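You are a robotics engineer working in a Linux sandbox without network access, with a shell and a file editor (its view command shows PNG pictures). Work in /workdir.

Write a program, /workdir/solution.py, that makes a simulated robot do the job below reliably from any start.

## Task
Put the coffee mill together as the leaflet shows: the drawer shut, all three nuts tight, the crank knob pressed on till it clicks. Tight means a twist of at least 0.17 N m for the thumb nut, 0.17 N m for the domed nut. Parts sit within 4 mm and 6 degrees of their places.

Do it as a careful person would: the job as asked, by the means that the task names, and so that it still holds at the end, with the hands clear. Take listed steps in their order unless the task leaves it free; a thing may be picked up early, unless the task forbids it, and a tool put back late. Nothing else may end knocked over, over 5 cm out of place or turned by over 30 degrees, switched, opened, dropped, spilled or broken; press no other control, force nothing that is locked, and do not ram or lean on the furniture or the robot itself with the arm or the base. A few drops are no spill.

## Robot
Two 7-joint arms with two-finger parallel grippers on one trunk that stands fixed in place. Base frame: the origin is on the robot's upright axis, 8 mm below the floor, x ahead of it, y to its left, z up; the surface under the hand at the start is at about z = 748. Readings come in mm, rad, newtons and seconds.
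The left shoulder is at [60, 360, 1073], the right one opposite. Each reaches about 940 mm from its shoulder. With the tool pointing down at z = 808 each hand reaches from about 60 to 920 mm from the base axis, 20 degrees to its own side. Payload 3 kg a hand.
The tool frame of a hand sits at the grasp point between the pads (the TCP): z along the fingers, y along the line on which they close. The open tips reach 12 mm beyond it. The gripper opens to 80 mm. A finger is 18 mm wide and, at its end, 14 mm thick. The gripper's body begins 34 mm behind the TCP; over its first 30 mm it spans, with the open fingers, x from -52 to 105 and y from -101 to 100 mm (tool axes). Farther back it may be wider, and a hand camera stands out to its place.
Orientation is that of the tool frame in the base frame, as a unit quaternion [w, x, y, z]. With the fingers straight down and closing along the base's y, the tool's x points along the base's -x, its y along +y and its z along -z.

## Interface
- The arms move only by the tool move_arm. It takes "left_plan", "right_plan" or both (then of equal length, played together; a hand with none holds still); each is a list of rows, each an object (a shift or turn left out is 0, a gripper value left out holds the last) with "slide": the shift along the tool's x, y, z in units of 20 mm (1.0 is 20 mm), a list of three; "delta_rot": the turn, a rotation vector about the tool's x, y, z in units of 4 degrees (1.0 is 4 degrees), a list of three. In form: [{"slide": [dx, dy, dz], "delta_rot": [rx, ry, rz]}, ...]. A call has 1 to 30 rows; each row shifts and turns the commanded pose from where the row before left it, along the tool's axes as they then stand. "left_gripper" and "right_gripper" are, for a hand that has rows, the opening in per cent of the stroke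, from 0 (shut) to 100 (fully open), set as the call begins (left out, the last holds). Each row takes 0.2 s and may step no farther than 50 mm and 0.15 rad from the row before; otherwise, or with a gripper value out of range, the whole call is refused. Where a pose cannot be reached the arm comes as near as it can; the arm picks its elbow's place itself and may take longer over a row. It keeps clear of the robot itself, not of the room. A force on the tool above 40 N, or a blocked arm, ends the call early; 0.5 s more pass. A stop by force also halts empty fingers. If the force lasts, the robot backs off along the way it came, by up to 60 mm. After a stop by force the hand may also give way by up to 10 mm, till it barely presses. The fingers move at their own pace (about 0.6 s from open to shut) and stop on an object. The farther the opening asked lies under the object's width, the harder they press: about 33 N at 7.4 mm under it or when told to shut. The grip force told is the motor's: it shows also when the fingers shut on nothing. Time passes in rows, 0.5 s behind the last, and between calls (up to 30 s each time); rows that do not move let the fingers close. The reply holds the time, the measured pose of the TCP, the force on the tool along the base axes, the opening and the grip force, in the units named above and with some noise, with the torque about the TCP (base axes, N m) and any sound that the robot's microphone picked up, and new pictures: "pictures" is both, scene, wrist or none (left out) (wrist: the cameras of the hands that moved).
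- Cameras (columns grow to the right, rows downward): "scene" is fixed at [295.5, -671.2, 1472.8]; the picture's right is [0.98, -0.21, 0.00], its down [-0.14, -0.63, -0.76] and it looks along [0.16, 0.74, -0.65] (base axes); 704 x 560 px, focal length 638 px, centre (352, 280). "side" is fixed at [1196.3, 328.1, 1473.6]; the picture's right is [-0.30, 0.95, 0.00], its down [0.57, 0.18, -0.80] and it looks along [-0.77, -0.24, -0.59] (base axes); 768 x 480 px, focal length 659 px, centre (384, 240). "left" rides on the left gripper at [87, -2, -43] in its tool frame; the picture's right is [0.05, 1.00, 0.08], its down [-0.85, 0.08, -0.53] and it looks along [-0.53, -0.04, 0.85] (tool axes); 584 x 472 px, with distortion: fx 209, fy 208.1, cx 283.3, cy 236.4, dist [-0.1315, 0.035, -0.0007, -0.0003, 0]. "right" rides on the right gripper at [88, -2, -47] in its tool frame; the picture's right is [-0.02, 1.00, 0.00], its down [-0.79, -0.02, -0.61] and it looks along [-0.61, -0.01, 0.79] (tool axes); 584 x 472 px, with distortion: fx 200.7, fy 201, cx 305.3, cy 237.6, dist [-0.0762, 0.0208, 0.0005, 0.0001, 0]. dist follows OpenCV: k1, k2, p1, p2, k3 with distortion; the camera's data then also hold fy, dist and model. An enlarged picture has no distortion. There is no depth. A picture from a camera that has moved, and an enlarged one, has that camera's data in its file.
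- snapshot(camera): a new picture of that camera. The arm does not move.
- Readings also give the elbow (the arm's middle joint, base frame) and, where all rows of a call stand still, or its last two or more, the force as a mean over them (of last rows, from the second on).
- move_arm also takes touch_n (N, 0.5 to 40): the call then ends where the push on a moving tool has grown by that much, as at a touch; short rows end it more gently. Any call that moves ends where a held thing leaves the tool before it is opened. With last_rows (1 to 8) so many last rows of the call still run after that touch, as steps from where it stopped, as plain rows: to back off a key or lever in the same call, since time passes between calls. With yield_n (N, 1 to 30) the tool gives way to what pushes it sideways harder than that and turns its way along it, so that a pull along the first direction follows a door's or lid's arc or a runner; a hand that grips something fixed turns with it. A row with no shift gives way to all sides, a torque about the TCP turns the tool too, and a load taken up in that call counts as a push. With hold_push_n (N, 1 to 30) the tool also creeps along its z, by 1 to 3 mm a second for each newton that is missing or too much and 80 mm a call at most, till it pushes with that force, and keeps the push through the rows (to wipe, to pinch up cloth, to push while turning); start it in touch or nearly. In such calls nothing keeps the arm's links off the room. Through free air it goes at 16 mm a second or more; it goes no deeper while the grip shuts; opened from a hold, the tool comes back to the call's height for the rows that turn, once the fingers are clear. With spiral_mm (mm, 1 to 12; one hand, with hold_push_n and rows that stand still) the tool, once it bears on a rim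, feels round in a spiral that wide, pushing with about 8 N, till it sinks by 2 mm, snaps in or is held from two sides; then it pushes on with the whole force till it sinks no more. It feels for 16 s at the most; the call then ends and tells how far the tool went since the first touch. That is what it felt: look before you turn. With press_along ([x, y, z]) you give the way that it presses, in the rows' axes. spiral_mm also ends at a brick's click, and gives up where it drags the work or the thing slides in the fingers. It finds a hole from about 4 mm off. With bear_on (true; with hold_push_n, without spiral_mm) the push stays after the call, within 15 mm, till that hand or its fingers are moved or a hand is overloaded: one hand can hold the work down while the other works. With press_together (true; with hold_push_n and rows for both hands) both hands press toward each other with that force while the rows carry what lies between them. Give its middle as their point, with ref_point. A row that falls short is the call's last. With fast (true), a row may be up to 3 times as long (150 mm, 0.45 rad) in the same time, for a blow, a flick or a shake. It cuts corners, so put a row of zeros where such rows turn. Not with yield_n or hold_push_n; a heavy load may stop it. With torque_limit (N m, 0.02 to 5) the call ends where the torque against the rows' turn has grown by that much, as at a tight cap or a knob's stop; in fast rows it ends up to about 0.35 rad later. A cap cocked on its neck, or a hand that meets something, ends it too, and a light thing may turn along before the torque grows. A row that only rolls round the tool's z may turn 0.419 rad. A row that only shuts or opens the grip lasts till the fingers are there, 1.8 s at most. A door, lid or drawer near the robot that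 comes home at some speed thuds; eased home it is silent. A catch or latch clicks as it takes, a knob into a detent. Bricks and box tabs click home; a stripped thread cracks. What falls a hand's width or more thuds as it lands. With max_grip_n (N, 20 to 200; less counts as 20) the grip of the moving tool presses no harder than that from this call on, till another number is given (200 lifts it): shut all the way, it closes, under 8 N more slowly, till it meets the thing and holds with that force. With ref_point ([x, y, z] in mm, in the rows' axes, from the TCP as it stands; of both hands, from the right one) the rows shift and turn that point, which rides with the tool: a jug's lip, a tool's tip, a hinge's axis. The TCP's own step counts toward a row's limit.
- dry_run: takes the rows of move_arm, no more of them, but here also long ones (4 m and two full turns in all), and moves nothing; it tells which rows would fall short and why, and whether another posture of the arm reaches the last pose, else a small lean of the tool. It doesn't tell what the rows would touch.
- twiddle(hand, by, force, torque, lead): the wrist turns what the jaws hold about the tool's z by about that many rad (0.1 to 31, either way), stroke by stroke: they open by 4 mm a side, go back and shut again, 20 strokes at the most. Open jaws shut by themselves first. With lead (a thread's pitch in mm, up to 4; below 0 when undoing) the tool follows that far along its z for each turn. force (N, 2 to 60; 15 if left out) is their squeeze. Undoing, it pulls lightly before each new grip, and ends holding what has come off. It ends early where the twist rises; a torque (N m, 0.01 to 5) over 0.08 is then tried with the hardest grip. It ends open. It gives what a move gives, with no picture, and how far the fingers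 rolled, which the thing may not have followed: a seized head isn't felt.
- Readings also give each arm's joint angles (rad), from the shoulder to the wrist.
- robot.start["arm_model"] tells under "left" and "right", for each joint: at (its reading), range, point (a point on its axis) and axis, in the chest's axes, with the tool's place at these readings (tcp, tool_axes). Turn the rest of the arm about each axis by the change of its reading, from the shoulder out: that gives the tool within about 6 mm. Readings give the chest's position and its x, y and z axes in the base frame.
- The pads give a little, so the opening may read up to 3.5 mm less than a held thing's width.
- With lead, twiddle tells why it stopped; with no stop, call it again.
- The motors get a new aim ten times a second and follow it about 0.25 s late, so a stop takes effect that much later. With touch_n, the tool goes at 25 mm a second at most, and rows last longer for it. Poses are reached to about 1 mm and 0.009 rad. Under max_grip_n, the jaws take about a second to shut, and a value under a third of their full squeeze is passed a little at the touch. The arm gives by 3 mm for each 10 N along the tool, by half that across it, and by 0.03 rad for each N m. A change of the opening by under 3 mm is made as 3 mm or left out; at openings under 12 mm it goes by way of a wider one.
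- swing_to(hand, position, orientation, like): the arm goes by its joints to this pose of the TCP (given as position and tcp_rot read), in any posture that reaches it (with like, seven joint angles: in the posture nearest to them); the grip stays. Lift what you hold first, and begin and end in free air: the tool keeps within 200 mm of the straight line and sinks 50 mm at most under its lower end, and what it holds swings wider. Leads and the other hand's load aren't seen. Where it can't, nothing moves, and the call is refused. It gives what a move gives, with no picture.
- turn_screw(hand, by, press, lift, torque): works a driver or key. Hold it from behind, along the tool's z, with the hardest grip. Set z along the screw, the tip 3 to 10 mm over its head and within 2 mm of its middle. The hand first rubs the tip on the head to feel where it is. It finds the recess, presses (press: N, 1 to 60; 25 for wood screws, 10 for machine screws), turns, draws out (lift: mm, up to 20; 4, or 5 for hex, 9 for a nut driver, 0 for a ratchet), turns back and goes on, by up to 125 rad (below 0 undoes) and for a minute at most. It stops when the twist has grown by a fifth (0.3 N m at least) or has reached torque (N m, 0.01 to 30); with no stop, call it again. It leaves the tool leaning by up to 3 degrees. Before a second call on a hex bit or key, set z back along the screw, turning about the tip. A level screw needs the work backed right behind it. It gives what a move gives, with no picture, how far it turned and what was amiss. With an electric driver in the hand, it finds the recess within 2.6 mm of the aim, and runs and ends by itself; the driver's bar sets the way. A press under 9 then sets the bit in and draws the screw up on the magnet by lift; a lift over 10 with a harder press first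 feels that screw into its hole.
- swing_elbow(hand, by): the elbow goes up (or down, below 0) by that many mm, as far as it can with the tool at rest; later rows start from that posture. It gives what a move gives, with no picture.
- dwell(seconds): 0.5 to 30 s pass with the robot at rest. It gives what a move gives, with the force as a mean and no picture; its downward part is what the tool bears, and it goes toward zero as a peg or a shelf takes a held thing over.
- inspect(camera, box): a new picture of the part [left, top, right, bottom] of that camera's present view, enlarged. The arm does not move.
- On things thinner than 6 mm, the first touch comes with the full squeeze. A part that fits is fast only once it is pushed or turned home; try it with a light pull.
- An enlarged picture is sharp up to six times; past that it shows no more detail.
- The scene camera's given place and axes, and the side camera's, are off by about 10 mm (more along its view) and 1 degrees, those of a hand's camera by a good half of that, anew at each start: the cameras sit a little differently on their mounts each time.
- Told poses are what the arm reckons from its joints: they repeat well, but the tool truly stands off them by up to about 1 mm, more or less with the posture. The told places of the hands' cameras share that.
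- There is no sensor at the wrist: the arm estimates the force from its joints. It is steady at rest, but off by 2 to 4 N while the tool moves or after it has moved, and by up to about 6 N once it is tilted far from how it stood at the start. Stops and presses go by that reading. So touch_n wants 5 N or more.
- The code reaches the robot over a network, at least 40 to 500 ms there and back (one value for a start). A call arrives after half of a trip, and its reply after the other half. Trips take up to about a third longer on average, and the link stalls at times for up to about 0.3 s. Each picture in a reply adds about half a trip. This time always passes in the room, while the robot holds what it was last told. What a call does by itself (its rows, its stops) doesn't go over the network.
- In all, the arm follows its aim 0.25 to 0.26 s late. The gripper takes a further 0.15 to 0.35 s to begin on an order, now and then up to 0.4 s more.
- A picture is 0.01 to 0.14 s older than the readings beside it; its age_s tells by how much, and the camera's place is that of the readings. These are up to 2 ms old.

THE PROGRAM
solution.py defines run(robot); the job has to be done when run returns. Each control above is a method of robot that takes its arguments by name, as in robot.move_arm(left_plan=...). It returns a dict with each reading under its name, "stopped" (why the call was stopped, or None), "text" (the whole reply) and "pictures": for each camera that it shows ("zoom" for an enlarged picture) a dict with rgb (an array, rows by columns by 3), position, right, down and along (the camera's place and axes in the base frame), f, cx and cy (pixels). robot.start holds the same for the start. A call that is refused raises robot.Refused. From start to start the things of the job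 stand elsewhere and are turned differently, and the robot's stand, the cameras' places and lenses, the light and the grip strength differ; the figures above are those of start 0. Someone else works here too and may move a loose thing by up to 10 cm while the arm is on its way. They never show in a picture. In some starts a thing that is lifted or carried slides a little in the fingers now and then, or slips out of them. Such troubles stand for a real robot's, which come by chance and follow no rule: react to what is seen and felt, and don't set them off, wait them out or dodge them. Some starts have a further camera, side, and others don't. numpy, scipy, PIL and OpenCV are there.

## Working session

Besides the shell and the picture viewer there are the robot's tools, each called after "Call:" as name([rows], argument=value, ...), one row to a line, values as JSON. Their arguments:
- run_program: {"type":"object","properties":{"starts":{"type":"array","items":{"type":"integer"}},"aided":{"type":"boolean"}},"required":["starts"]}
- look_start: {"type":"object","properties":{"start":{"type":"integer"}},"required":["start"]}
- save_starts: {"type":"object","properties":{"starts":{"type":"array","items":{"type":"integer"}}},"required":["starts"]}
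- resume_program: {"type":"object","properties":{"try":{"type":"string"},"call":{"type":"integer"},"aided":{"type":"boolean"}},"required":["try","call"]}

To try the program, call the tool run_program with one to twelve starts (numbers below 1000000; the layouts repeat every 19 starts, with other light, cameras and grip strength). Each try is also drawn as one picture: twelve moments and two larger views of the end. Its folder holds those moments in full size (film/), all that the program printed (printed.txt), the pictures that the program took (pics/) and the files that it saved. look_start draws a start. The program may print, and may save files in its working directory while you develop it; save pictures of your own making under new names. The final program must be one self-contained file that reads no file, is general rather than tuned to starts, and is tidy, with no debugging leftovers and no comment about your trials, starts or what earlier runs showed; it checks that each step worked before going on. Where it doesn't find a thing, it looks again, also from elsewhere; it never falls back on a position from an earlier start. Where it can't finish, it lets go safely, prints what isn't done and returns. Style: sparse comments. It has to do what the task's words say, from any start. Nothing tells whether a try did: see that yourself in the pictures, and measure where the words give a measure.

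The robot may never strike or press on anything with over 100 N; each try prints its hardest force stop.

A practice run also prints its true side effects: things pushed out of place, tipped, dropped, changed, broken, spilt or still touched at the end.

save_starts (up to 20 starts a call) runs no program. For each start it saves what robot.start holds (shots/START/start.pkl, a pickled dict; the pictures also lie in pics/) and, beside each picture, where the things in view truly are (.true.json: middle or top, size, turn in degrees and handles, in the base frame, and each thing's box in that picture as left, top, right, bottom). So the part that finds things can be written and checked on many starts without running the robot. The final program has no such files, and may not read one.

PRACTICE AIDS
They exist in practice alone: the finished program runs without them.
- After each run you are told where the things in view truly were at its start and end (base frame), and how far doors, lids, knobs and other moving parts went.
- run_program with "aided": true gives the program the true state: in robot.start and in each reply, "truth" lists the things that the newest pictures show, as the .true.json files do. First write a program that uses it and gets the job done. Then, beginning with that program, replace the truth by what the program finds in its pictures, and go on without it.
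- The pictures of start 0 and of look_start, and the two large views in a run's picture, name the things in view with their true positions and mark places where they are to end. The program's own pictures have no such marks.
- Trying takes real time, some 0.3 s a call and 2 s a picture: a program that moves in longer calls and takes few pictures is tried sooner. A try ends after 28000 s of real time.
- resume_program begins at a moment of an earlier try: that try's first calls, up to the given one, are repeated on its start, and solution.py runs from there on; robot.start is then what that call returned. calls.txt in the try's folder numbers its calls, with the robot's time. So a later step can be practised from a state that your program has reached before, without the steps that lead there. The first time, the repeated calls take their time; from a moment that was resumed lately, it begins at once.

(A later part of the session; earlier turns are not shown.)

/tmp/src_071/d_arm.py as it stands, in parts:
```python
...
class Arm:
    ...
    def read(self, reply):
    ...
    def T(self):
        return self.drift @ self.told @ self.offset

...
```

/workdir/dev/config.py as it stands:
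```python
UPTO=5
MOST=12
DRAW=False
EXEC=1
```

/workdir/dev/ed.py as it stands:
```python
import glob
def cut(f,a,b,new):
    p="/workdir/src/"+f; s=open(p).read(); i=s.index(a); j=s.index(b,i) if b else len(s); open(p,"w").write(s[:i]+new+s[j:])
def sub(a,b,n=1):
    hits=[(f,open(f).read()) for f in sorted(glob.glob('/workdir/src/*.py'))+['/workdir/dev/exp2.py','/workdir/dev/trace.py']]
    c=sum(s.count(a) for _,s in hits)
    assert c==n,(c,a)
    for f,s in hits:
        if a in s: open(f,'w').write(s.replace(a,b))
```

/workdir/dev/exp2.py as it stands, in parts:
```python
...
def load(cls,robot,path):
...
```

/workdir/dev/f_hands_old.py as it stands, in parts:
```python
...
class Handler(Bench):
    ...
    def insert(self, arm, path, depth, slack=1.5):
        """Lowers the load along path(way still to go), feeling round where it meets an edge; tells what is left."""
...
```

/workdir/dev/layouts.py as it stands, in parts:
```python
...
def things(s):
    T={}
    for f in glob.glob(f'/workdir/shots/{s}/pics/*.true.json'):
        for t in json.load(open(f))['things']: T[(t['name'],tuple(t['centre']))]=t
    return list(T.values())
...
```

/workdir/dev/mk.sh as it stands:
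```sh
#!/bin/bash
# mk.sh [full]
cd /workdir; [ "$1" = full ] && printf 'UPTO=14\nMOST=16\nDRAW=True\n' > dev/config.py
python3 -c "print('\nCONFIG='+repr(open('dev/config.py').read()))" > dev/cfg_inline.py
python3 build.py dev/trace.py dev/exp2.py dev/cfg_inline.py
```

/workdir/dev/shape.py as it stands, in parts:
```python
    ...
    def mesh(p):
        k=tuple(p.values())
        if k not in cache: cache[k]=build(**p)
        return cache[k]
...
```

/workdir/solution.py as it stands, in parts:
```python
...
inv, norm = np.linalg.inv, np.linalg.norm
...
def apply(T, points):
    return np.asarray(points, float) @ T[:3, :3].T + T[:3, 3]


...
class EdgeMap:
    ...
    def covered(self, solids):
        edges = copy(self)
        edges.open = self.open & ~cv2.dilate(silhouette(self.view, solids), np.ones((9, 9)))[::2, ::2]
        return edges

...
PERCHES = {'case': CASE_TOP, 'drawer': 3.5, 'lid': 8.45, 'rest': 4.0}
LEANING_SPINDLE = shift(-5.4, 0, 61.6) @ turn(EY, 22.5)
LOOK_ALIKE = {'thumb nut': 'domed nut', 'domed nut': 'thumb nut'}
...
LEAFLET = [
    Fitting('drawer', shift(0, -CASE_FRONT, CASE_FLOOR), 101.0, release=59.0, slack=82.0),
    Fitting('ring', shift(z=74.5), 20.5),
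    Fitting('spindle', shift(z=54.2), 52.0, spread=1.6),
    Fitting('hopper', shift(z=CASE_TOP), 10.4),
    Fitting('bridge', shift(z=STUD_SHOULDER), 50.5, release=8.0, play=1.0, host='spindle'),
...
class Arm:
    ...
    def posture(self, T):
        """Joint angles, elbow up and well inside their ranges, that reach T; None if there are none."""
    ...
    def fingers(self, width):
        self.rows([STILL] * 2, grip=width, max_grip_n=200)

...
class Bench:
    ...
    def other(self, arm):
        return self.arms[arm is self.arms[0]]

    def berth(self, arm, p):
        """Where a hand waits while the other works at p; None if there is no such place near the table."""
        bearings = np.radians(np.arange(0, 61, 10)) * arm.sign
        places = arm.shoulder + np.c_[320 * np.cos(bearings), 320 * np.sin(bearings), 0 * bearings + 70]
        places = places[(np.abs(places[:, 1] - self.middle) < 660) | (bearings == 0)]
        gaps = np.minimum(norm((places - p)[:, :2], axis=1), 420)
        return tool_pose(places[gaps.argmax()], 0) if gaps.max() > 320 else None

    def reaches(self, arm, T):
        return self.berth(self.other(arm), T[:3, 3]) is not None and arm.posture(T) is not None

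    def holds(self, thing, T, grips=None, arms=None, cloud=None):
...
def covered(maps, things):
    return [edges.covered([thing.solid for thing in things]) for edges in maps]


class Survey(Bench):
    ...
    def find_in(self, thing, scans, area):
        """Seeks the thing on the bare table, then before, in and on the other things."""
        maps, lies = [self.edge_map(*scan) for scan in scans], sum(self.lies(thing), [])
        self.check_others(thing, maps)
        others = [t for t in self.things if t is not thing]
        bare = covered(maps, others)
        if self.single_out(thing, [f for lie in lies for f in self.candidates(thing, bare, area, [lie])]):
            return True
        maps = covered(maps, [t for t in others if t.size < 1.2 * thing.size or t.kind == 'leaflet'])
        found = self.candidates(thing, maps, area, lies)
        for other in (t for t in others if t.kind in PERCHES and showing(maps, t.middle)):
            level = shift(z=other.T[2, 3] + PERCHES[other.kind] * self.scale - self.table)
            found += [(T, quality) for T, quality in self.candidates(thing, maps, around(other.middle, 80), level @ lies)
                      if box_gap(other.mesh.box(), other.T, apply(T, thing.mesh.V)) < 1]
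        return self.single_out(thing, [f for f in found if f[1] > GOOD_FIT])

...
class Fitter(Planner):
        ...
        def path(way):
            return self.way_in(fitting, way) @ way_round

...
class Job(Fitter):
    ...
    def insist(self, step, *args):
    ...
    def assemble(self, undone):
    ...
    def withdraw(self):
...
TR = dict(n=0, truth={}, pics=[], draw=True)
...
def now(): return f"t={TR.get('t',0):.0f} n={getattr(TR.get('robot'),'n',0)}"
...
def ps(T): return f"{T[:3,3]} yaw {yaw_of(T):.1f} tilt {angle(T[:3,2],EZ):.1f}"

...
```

View /workdir/v/a.png

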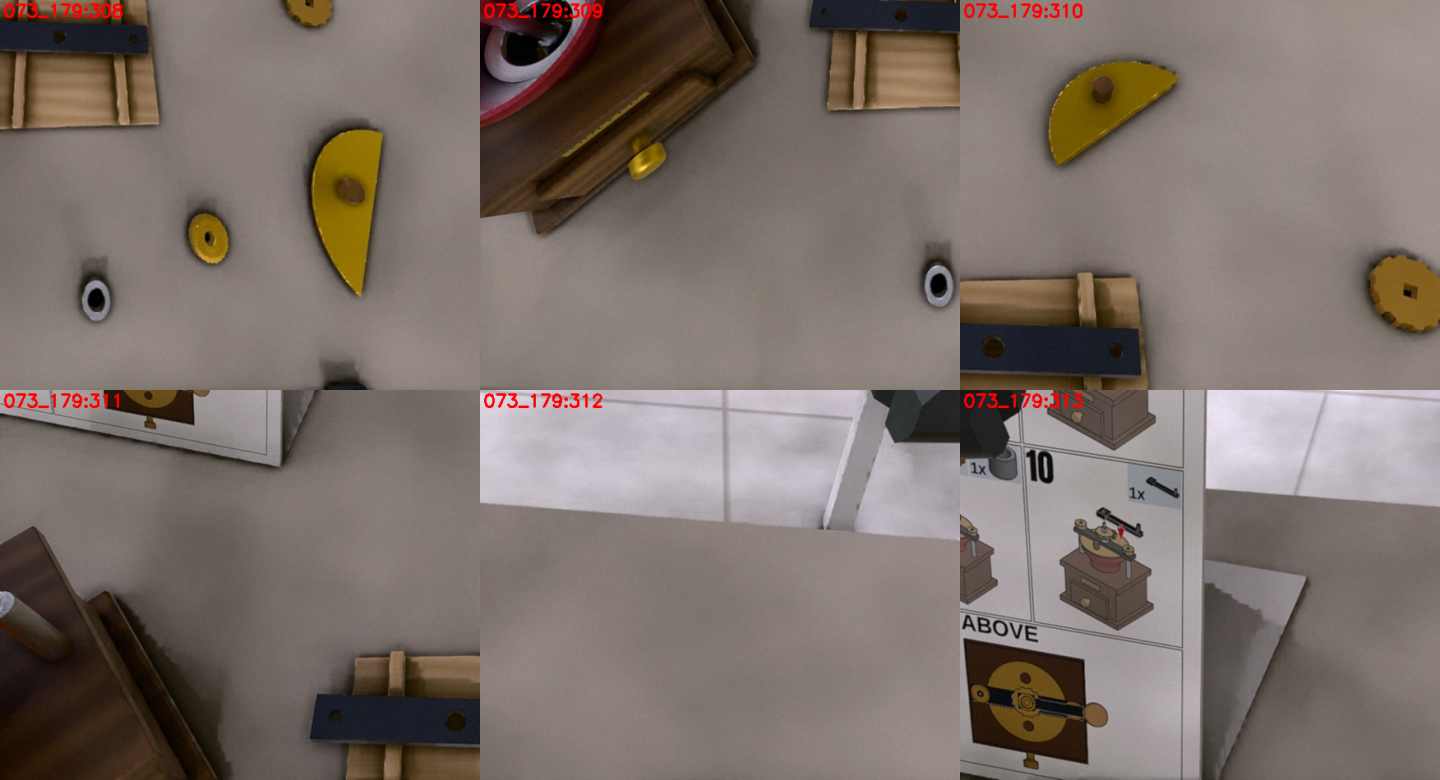

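```bash
cd /workdir && cat src/g_site.py; grep -n "class EdgeMap" -A75 src/b_vision.py
```

```text
# ---------------------------------------------------------------- making room

class Planner(Handler):
    def post(self, site, bearing, out=0.0):
        """The tool's pose where its shut fingers stand in the crank's way."""
        return pose(site[:3, 3]) @ turn(EZ, bearing) @ self.sized(shift(88 + out, 0, 184)) @ turn(EY, 45) @ DOWN @ turn(EZ, 180)

    def teams(self, site, crank_yaw):
        """Ways for one arm to turn the domed nut while the other stops the crank, as (cost, arm, the other's bearing)."""
        nut = apply(site, [0, 0, 200 * self.scale])
        for arm in self.arms:
            other = self.other(arm)
            for aside in np.arange(-45, 31, 7.5):
                bearing = other.bearing(nut) + 180 + aside * other.sign
                tools = [(arm, tool_pose(nut + z * EZ, bearing + yaw)) for z, yaw in ((0, -45), (0, 45), (90, 0))]
                tools += [(other, self.post(site, bearing, out)) for out in (0, 70)]
                cost = sum(a.strain(T) for a, T in tools) / 3 + abs(aside + 25) / 20
                if cost < np.inf and abs(wrap(bearing - crank_yaw)) > 25 and all(a.posture(T) is not None for a, T in tools):
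                    folded_wrist = max(abs(other.posture(self.post(site, bearing))[4]) - 1.4, 0)
                    yield cost + 4 * folded_wrist, arm, bearing

    def boxed_in(self, thing, site):
        """Whether the mill, at the site or a little nearer, will keep the hands from the thing when its turn comes."""
        count = max(k for k, f in enumerate(LEAFLET) if f.kind == thing.kind)
        nearer = pose(6 * unit((thing.middle - site[:3, 3]) * [1, 1, 0]) + 2 * EZ) @ site
        return not any(self.holds(thing, thing.T, cloud=self.grown(nearer, count)))

    def suits(self, site, staying):
        return (self.pushers(site, staying) and any(self.teams(site, yaw_of(site)))
                and all(any(self.places(self.part(f.kind), f, site, self.grown(site, k))) for k, f in enumerate(LEAFLET))
                and (site is self.case.T or self.case_hold(site)))

    def case_hold(self, site):
        """The best hold in which the case can be slid to the site."""
        cloud = self.cloud(self.case, *(t for t in self.loose() if t.kind != 'spindle'))
        holds = []
        for hold in self.holds(self.case, self.case.T, cloud=cloud):
            tools = [T @ hold.grip.G for T in between(self.case.T, site, 30, 0.25)]
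            cost = hold.cost + max(map(hold.arm.strain, tools))
            if cost < np.inf and all(self.room(hold.arm, T, hold.opening, cloud) > 14 and self.reaches(hold.arm, T) for T in tools):
                holds.append(hold._replace(cost=cost))
        return min(holds, key=lambda hold: hold.cost, default=None)

    def sites(self, strict):
        """Poses of the case in which the mill might be built, those with the least shifting about first."""
        things = [t for t in self.things if t not in self.mill()]
        clouds = [t.cloud()[::len(t.cloud()) // (600 if t.kind == 'leaflet' else 120) + 1] for t in things]
        points, owner = np.vstack(clouds), np.repeat(np.arange(len(things)), list(map(len, clouds)))
        kinds = np.array([t.kind for t in things])
        stuck = [t for t in self.loose() if not any(self.holds(t, t.T, cloud=self.grown(self.case.T, 2 * (t.kind == 'spindle'))))
                 and any(self.holds(t, t.T, cloud=self.cloud(*self.mill(), *self.loose())))]
        movable = [t in self.loose() and t not in stuck for t in things]
        bother = np.where(movable, 1.0 + 8 * (kinds == 'spindle') + (kinds == 'drawer'), 100.0)
        shoulders = np.array([arm.shoulder[:2] for arm in self.arms])
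        in_reach = np.array([norm(shoulders - t.middle[:2], axis=1) < 800 for t in things])
        direct = [hold for hold in self.picks(self.part('drawer')) if hold.grip.exact]
        entry, sites = self.sized(short_of(LEAFLET[0], 110)), []
        for x, y, yaw in np.mgrid[-160:161:20, -160:161:20, -165:166:15].reshape(3, -1).T:
            site = shift(x, y) @ self.case.T @ turn(EZ, yaw) if x or y or yaw else self.case.T
            spans = norm(shoulders - site[:2, 3], axis=1)
            swept, before = self.claimed(site, points, 13)
            moved = ~in_reach[:, spans < 750].any(1) & movable
            moved[owner[swept | before & (kinds[owner] != 'drawer')]] = True
            moved[kinds == 'drawer'] |= all(hold.arm.strain(site @ entry @ hold.grip.G) == np.inf for hold in direct)
            cost = bother[moved].sum() + ((spans.min() - 540) / 170) ** 8
            cost += (site is not self.case.T) * (1.2 + np.hypot(x, y) / 150 + abs(yaw) / 150)
            if cost < 100 and (x == y == 0 or cv2.pointPolygonTest(self.ground, site[:2, 3], True) > 80):
                sites.append((cost, site, ~moved & (kinds != 'drawer')))
        given = []
        for cost, site, stays in sorted(sites, key=lambda s: s[0]):
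            if (all(norm(apply(site - T, self.case.mesh.corners()), axis=1).max() > 35 for T in given)
                    and not any(self.boxed_in(t, site) for t in stuck if strict) and self.suits(site, points[stays[owner]])):
                print('site', round(cost, 1), ps(site), 'from', ps(self.case.T))  #DEV
                given.append(site)
                yield site

    def choose_site(self):
        tried = []
        for strict in (True, False):
            for site in islice(self.sites(strict), 6):
                tried.append((Rehearsal(self).steps_done(site), site))
                if tried[-1][0] == len(LEAFLET):
                    return site
        if not tried:
            raise Trouble('found no room to build the mill in')
        return max(tried, key=lambda t: t[0])[1]

    def slide_case(self, site, hold):
        self.unload()
        self.take(self.case, hold, 9)
        start = self.case.T
        hold.arm.go([shift(z=9) @ T @ inv(hold.arm.hold) for T in between(start, site, 7, 0.06)])
        self.set_down(hold._replace(T=site))
        self.case.T = start
        self.shift_mill(site)
        self.find_again(self.case)
        if not self.case.near(site):
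            raise Trouble('the case is not yet where it was to go')

    def move_in(self, site, slide=None):
        """Puts aside what is in the way or could not be reached later, and slides the case to its site."""
        self.goal = site
        for thing in sorted(self.loose(), key=lambda t: -t.middle[2]):
            bars = self.in_the_way(thing, thing.cloud(), 11).any()
            if bars and not self.closed or (bars or self.boxed_in(thing, site)) and self.picks(thing):
                self.put_aside(thing, self.get_at(thing))
        if slide:
            slide()
        self.goal, self.roomy = None, True

    def make_room(self):
        site = self.choose_site()
        self.move_in(site, None if site is self.case.T else partial(self.slide_case, site, self.case_hold(site)))

    def clear_round(self):
        self.move_in(self.case.T)

    def shunt(self):
        """Pushes the half-built mill to where it keeps the hands from none of the parts; tells whether there was a way."""
        around, fixed = self.cloud(*self.mill()), self.cloud(*self.mill(), *self.loose())
        for ahead in range(40, 221, 30):
            for way in circle(1, 0, 4) @ self.case.T[:3, :3].T:
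                site, course = pose(ahead * way) @ self.case.T, np.outer(range(10, ahead + 11, 20), way)
                if (cv2.pointPolygonTest(self.ground, site[:2, 3], True) < 50 or self.claimed(site, fixed, 15)[0].any()
                        or not any(self.teams(site, yaw_of(site))) or Rehearsal(self).steps_done(site) < len(LEAFLET)):
                    continue
                for arm, T in self.pokes(self.case, way, CASE_TOP * self.scale - 12, self.cloud(self.case)):
                    if self.passes(arm, [pose(d) @ T for d in course], around):
                        self.move_in(site, partial(self.push, self.case, arm, T, course))
                        return True
        return False

    def dislodge(self, thing):
        return self.shove(thing, 3) or thing.middle[2] < self.table + 60 and self.shunt() or self.shove(thing, 0)

    def get_at(self, thing):
        """Does what it takes for the fingers to get round the thing; gives the ways to take it."""
        self.unload(thing)
        for _ in range(4):
            if thing.tipped() and thing.kind in ('drawer', 'bridge', 'lid') and not self.picks(thing) and self.topple(thing):
                continue
            picks = self.uncover(thing)
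            if picks:
                return picks
            if not self.dislodge(thing):
                break
        raise Trouble(f'found no way to get at the {thing.kind}', thing)

    def next_part(self, fitting):
        loads = [arm.load for arm in self.arms]
        return max((t for t in self.loose() if t.kind == fitting.kind), key=lambda t: (t in loads, t.middle[2] > self.table + 90))

    def fetch(self, thing, fitting):
        """Takes the thing with a grip from which it can be fitted."""
        for _ in range(6):
            picks, places = self.get_at(thing), list(self.places(thing, fitting, self.case.T))
            way = pair(picks, places)
            if way:
                self.take(thing, way[0])
                return way[1]
            self.carry(thing, *self.detour(thing, picks, places))
        raise Trouble(f'found no way to take the {thing.kind}')


class Rehearsal(Planner):
    """Goes through the job on a copy of the model, with the robot at rest."""

    def __init__(self, planner):
        vars(self).update(vars(planner))
        self.things, self.arms = list(map(copy, self.things)), list(map(copy, self.arms))
        self.case = self.part('case')
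        for arm in self.arms:
            arm.load = None

    def take(self, thing, hold, lift=0.0):
        pass

    def carry(self, thing, pick, place):
        tipped, thing.T = thing.tipped(), place.T
        if tipped:
            self.topple(thing)

    def topple(self, thing):
        thing.T = shift(*thing.middle[:2]) @ self.lies(thing)[0][0]
        return True

    def dislodge(self, thing):
        return False

    def steps_done(self, site):
        try:
            self.move_in(site, partial(self.shift_mill, site))
            for fitting in LEAFLET[len(self.mill()) - 1:]:
                thing, self.closed = self.next_part(fitting), fitting.kind != 'drawer'
                self.fetch(thing, fitting)
                thing.T, thing.seated = self.on_case(fitting.seat), True
        except Trouble as trouble:  #DEV
            print('  rehearsal:', trouble)  #DEV
        except Trouble:
            pass
        return len(self.mill()) - 1
227:class EdgeMap:
228-    """For a view that looks straight down: how well each place shows an edge of each of eight directions."""
229-    SEEN = 1024
230-
231-    def __init__(self, view):
232-        self.view, self.open = view, view.seen[::2, ::2].copy()
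233-        gx, gy, level = map(np.float32, view.slopes())
234-        xx, yy, xy = (gx * gx).sum(2), (gy * gy).sum(2), (gx * gy).sum(2)
235-        strength = 15.49 * saturate(np.sqrt(xx + yy) / level)
236-        c, s = (xx - yy) / (xx + yy + 1), 2 * xy / (xx + yy + 1)
237-        self.layers = [cv2.dilate(np.uint8(strength * np.maximum(c * np.cos(a) + s * np.sin(a), 0) ** 2 + 0.5),
238-                                  np.ones((2, 2)))[::2, ::2].copy() for a in np.float32(np.arange(8) * np.pi / 4)]
239-
240-    def covered(self, solids):
241-        edges = copy(self)
242-        edges.open = self.open & ~cv2.dilate(silhouette(self.view, solids), np.ones((9, 9)))[::2, ::2]
243-        return edges
244-
245-    def spread(self, pixels):
246-        discs = [cv2.getStructuringElement(cv2.MORPH_ELLIPSE, (2 * round(pixels * k / 2) + 1,) * 2) for k in (0.5, 1.1)]
247-        return np.array([(sum(cv2.dilate(layer * self.open, d) for d in discs) // 2 + np.uint16(self.SEEN)) * self.open
248-                         for layer in self.layers])
249-
250-
251-def sketch(mesh, sight):
252-    """Up to 60 points of a mesh's outline as it shows from about that direction."""
253-    key = tuple(np.round(unit(sight) * 3.5))
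254-    if key not in mesh.sketches:
255-        along, size = -unit(np.array(key) + 0.01), norm(np.ptp(mesh.V, axis=0))
256-        right = unit(np.cross(along, [0.8, 0.6, 0.01]))
257-        view = View({'rgb': np.zeros((400, 400, 0)), 'f': 2000, 'cx': 200, 'cy': 200, 'right': right, 'along': along,
258-                     'down': np.cross(along, right), 'position': mesh.corners().mean(0) - 6 * size * along})
259-        points, directions = outline(mesh, np.eye(4), view, most=120)
260-        some = np.linspace(0, len(points) - 1, 60).astype(int)
261-        mesh.sketches[key] = points[some], directions[some]
262-    return mesh.sketches[key]
263-
264-
265-def search(mesh, stances, maps, area, step, count):
266-    """The likeliest poses of a mesh, as (score, pose): each of the stances, shifted over the area (x0, x1, y0, y1)."""
267-    middle = mesh.corners().mean(0)
268-    layers = [m.spread(step * m.view.per_mm(apply(stances[0], middle))) for m in maps]
269-    offsets = np.arange(-80, 80, step)
270-    found = []
271-    for x, y in np.mgrid[area[0] + 80:area[1] + 80:160, area[2] + 80:area[3] + 80:160].reshape(2, -1).T:
272-        near = apply(shift(x, y) @ stances[0], middle) + np.mgrid[-70:71:70, -70:71:70, :1].reshape(3, -1).T
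273-        useful = [(m.view, layer) for m, layer in zip(maps, layers) if m.view.inside(m.view.project(near)).any()]
274-        for T in shift(x, y) @ np.array(stances if useful else []).reshape(-1, 4, 4):
275-            total = seen = 0
276-            for view, layer in useful:
277-                points, directions = sketch(mesh, apply(inv(T), view.eye) - middle)
278-                points = apply(T, points)
279-                pixels, normals = edge_normals(view, points, directions @ T[:3, :3].T)
280-                way = np.round(np.arctan2(normals[:, 1], normals[:, 0]) * 8 / np.pi).astype(int) % 8
281-                moves = np.outer(view.f / (view.eye[2] - points[:, 2]), offsets)
282-                _, h, w = layer.shape
283-                columns = np.clip((pixels[:, :1] + moves + 1.5) // 2, 0, w - 1).astype(int)
284-                rows = np.clip((pixels[:, 1:] - moves + 1.5) // 2, 0, h - 1).astype(int)
285-                sums = layer.take(((way[:, None] * h + rows) * w)[:, None] + columns[..., None]).sum(0, np.uint16)
286-                total, seen = total + sums % EdgeMap.SEEN, seen + sums // EdgeMap.SEEN
287-            score = np.float32(total / 15 / (np.maximum(seen, 42) + 6))
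288-            peaks = np.argwhere((score > 0.2) & (score >= cv2.dilate(score, np.ones((9, 9)))))
289-            for i, j in sorted(peaks, key=lambda p: -score[p[0], p[1]])[:3]:
290-                found.append((score[i, j], shift(offsets[i], offsets[j]) @ T))
291-    best = []
292-    for score, T in sorted(found, key=lambda f: -f[0]):
293-        if all(norm(apply(T - other, mesh.corners()), axis=1).max() > 4 * step for _, other in best):
294-            best.append((score, T))
295-            if len(best) == count:
296-                break
297-    return best
```

```bash
cd /workdir && python3 -c "
import pickle,numpy as np
np.set_printoptions(precision=2,suppress=True)
for n in (952,972,977):
    S=pickle.load(open(f'runs/073_start179/state_{n}.pkl','rb'))
    for told,q,el,w in S['at']: print(n,told[:3,3],told[:3,0],q,el)
    print([ (k,T[:3,3]) for k,m,T,s in S['things'] if k=='bridge'])
"; grep -l "would meet the other arm" runs/0[4-7]*/log.txt | head -20; grep -n "def judge" -B2 -A3 src/e_survey.py | head; grep -h "^ find bridge\|see bridge" runs/06*/log.txt runs/07[0-2]*/log.txt | awk '/see/{print $(NF-1)}' | sort -n | tr '\n' ' '
```

```text
952 [200.8  63.7 851.9] [-0.  1. -0.] [ 0.73 -0.05  0.3   2.79  0.57  0.7  -1.03] [  89.8  301.  1393. ]
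952 [ 375.1 -415.4 1143.1] [-1.  0. -0.] [-0.01 -0.78 -0.13  2.57 -0.09  1.34 -0.08] [-104.  -369.2 1355.1]
[('bridge', array([189.39,  62.66, 763.19]))]
972 [ 219.5  637.4 1142.4] [-1.    0.   -0.01] [-1.07 -0.77  0.01  2.57  0.01  1.34 -1.06] [ -17.1  217.9 1357. ]
972 [169.4 200.8 871.8] [ 0.55 -0.83  0.  ] [ 0.96  0.4   0.41  2.14 -0.26  0.66 -0.61] [ 142.  -183.  1334.9]
[('bridge', array([164.66, 210.96, 742.31]))]
977 [ 219.9  637.2 1142.7] [-1.  0. -0.] [-1.06 -0.77  0.01  2.57  0.01  1.34 -1.06] [ -17.1  217.9 1357. ]
977 [169.8 201.2 954.9] [ 0.55 -0.84 -0.  ] [ 0.92  0.24  0.47  2.11 -0.14  0.83 -0.67] [ 119.  -220.9 1363. ]
[('bridge', array([164.66, 210.96, 742.31]))]
runs/047_start101/log.txt
runs/073_start179/log.txt
175-        return sorted(found, key=lambda f: -f[1])
176-
177:    def judge(self, thing, T, views, prior, reach):
178-        """The pose of a thing near T, and how much what lies there looks like it."""
179-        T, quality = self.refit(thing, views, prior, reach, T)
180-        points = apply(T, thing.mesh.cloud()[::3])
0.63 0.64 0.65 0.65 0.66 0.67 0.68 0.68 0.68 0.68 0.68 0.68 0.68 0.68 0.68 0.7 0.71 0.72 0.72 0.72 0.72 0.72 0.72 0.72 0.72 0.72 0.72 0.72 0.72 0.73 0.73 0.73 0.73 0.73 0.73 0.73 0.73 0.73 0.73 0.73 0.73 0.73 0.73 0.74 0.74 0.74 0.74 0.74 0.74 0.74 0.74 0.74 0.74 0.74 0.74 0.74 0.74 0.74 0.75 0.75 0.75 0.75 0.75 0.75 0.75 0.75 0.75 0.75 0.75 0.75 0.75 0.75 0.75 0.75 0.75 0.75 0.76 
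```

```bash
cd /workdir; python3 - <<'EOF'
import glob,re,collections
C=collections.Counter(); K=collections.Counter()
for f in sorted(glob.glob('runs/0[3-7]*/log.txt')):
    L=open(f).read().splitlines(); kind=None
    for i,l in enumerate(L):
        m=re.match(r'take (.*?) (left|right)',l)
        if m: kind=m.group(1)
        if 'left the tool; trying again' in l and i+1<len(L):
            w=L[i+1].split()[-1].split('>'); C['>'.join(x for x in w if x in ('take','carry','line_up','travel','lower','straddle','slide_in','tip_in','slide_case','set_down','shut','screw','point_crank'))]+=1; K[kind]+=1
print(C.most_common()); print(K.most_common())
EOF
ls dev
```

```text
[('line_up>travel', 12), ('carry>travel', 6), ('take', 2), ('carry>take', 2)]
[('lid', 4), ('thumb nut', 4), ('ring', 3), ('domed nut', 2), ('crank', 2), ('knob', 2), ('spindle', 2), ('sleeve', 1), ('setting ring', 1), ('bridge', 1)]
cal_0.pkl
cal_1.pkl
cal_10.pkl
cal_11.pkl
cal_12.pkl
cal_13.pkl
cal_14.pkl
cal_15.pkl
cal_16.pkl
cal_17.pkl
cal_18.pkl
cal_2.pkl
cal_25.pkl
cal_3.pkl
cal_4.pkl
cal_5.pkl
cal_6.pkl
cal_7.pkl
cal_8.pkl
cal_9.pkl
case0.pkl
cfg_inline.py
common.py
config.py
ctx.sh
ed.py
exp1.py
exp2.py
f_hands_old.py
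fits.py
l2.sh
lay.py
layouts.py
lg.sh
mk.sh
mont.py
off.py
par.sh
pecks.py
pp.py
replay.py
seq.py
shape.py
shape2.py
steps.py
steps_a.py
steps_b.py
steps_drop.py
steps_nuts.py
t.py
t2.py
t3.py
t_cal.py
t_find.py
t_plan.py
t_q.py
t_q2.py
tr.sh
trace.py
tri.py
world_0.pkl
world_1.pkl
world_10.pkl
world_11.pkl
world_12.pkl
world_13.pkl
world_14.pkl
world_15.pkl
world_16.pkl
world_17.pkl
world_18.pkl
world_2.pkl
world_25.pkl
world_3.pkl
world_4.pkl
world_5.pkl
world_6.pkl
world_7.pkl
world_8.pkl
world_9.pkl
```

```bash
cd /workdir && cat dev/steps_drop.py; for d in runs/0[3-7]*; do if grep -q "DROP" $d/log.txt 2>/dev/null; then echo -n "$(basename $d) "; fi; done
```

```text
seed=int(os.getcwd().split('start')[-1]); rng=np.random.default_rng(seed+C.get('SEED',0))
TR['most']=999
def throw(t,want):
    picks=B.uncover(t); pick=picks[0]
    if want>50:
        leaning=[h for h in picks if angle(-(h.T@h.grip.G)[:3,2],EZ)>35]
        if leaning: pick=leaning[0]
    B.take(t,pick); a=pick.arm; cloud=B.cloud(t); best=None
    for spot in B.spots(t,cloud,[a])[:2]:
        for k in range(400):
            d=rng.normal(size=2); T=tool_pose((*spot,B.table+110+(60 if t.kind=='spindle' else 0)),a.easy_yaw(spot)+rng.uniform(-90,90),np.r_[unit(d)*np.radians(rng.uniform(20,48)),0])
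            e=abs(angle((T@a.hold)[:3,2],EZ)-want)+(30*abs((T@a.hold)[2,0]) if t.kind in ('bridge','crank','lid') else 0)
            if (not best or e<best[0]) and a.strain(T)<9 and B.room(a,T,60,cloud)>15 and B.reaches(a,T): best=e,T
    B.travel(a,best[1]); t.T=a.T@a.hold; a.fingers(min(a.width+30,80)); a.rows([STILL]*8)
    raise Trouble('thrown')
for kind,want in C['KINDS'][seed]:
    t=B.part(kind); f=next(f for f in LEAFLET if f.kind==kind); print('#### ',kind,now())
    try:
        for k in range(3):
            try: throw(t,want)
            except Trouble as e:
                print(e); B.lost+=e.things; B.insist(B.recover)
                if str(e)=='thrown': break
        print('## lies',kind,ps(t.T),true(kind,B,t))
        B.insist(B.fetch,t,f); a=[a for a in B.arms if a.load][0]; B.check_hold(a); print('## got',kind,true(kind,B,t),now())
        B.insist(B.unload)
    except Exception as e:
        print('## GAVE UP',kind,now(),traceback.format_exc()[-400:]); B.lost=[]
        try: B.free_hands(); B.lost=[]; B.unload()
        except Exception as e: print('## stuck',e); break
```

```bash
cd /workdir && cat > /tmp/e.py <<'EOF'
import sys; sys.path.insert(0,'/workdir/dev')
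from ed import *
sub("""LEANING_SPINDLE = shift""","""STANDS = {'bridge': 'rest', 'spindle': 'holder'}
LEANING_SPINDLE = shift""")
sub("""        bare = covered(maps, others)
""","""        bare = covered(maps, [t for t in others if t.kind != STANDS.get(thing.kind)])
""")
sub('''"""Seeks the thing on the bare table, then before, in and on the other things."""''','''"""Seeks the thing on the bare table and on its stand, then before, in and on the other things."""''')
sub("""        maps = covered(maps, [t for t in others if t.size < 1.2 * thing.size or t.kind == 'leaflet'])
""","""        maps = covered(maps, [t for t in others if t.size < 1.2 * thing.size and t.kind != 'rest' or t.kind == 'leaflet'])
""")
sub("""        return self.berth(self.other(arm), T[:3, 3]) is not None and arm.posture(T) is not None
""","""        other, p = self.other(arm), T[:3, 3]
        return norm((p - other.shoulder)[:2]) > 220 and self.berth(other, p) is not None and arm.posture(T) is not None
""")
EOF
python3 /tmp/e.py && cp dev/steps.py dev/steps_rock.py && cat > dev/steps.py <<'EOF'
seed=int(os.getcwd().split('start')[-1]); rng=np.random.default_rng(seed+C.get('SEED',0))
TR['most']=70
plain=Arm.follow; due={}
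def follow(arm,poses,rest=1,**o):
    t=arm.load
    if t is None or t is B.case: return plain(arm,poses,rest,**o)
    if id(t) not in due: due[id(t)]=int(rng.integers(*C['ROWS'])) if rng.random()<C['SHARE'] or t.kind in C['ALWAYS'] else 10**9
    poses=list(poses); n=due[id(t)]
    if n>len(poses) or 'touch_n' in o:
        due[id(t)]=max(n-len(poses),1); return plain(arm,poses,rest,**o)
    due[id(t)]=10**9
    if not plain(arm,poses[:n],0,**o): return False
    print('#### DROP',t.kind,'from',round(apply(arm.T@arm.hold,t.mesh.V)[:,2].min()-B.table),ps(arm.T@arm.hold),now())
    arm.fingers(min(arm.width+14,80)); arm.fingers(0); arm.aim=arm.T; arm.stopped='x: the held thing left the tool;'
    return False
Arm.follow=follow
B.insist(B.make_room); B.assemble(list(LEAFLET)); B.withdraw(); print('DONE',now())
EOF
printf 'UPTO=14\nMOST=70\nDRAW=False\nEXEC=1\nROWS=(4,10)\nSHARE=1.0\nALWAYS=()\n' > dev/config.py; dev/mk.sh; grep -n "^import\|^from" solution.py
```

```text
2760 lines
7:from collections import namedtuple
8:from copy import copy
9:from functools import partial
10:from itertools import islice
12:import cv2
13:import numpy as np
14:from scipy.spatial import cKDTree
15:from scipy.spatial.transform import Rotation
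2678:import pickle, os, time
2704:import traceback, json, io
```

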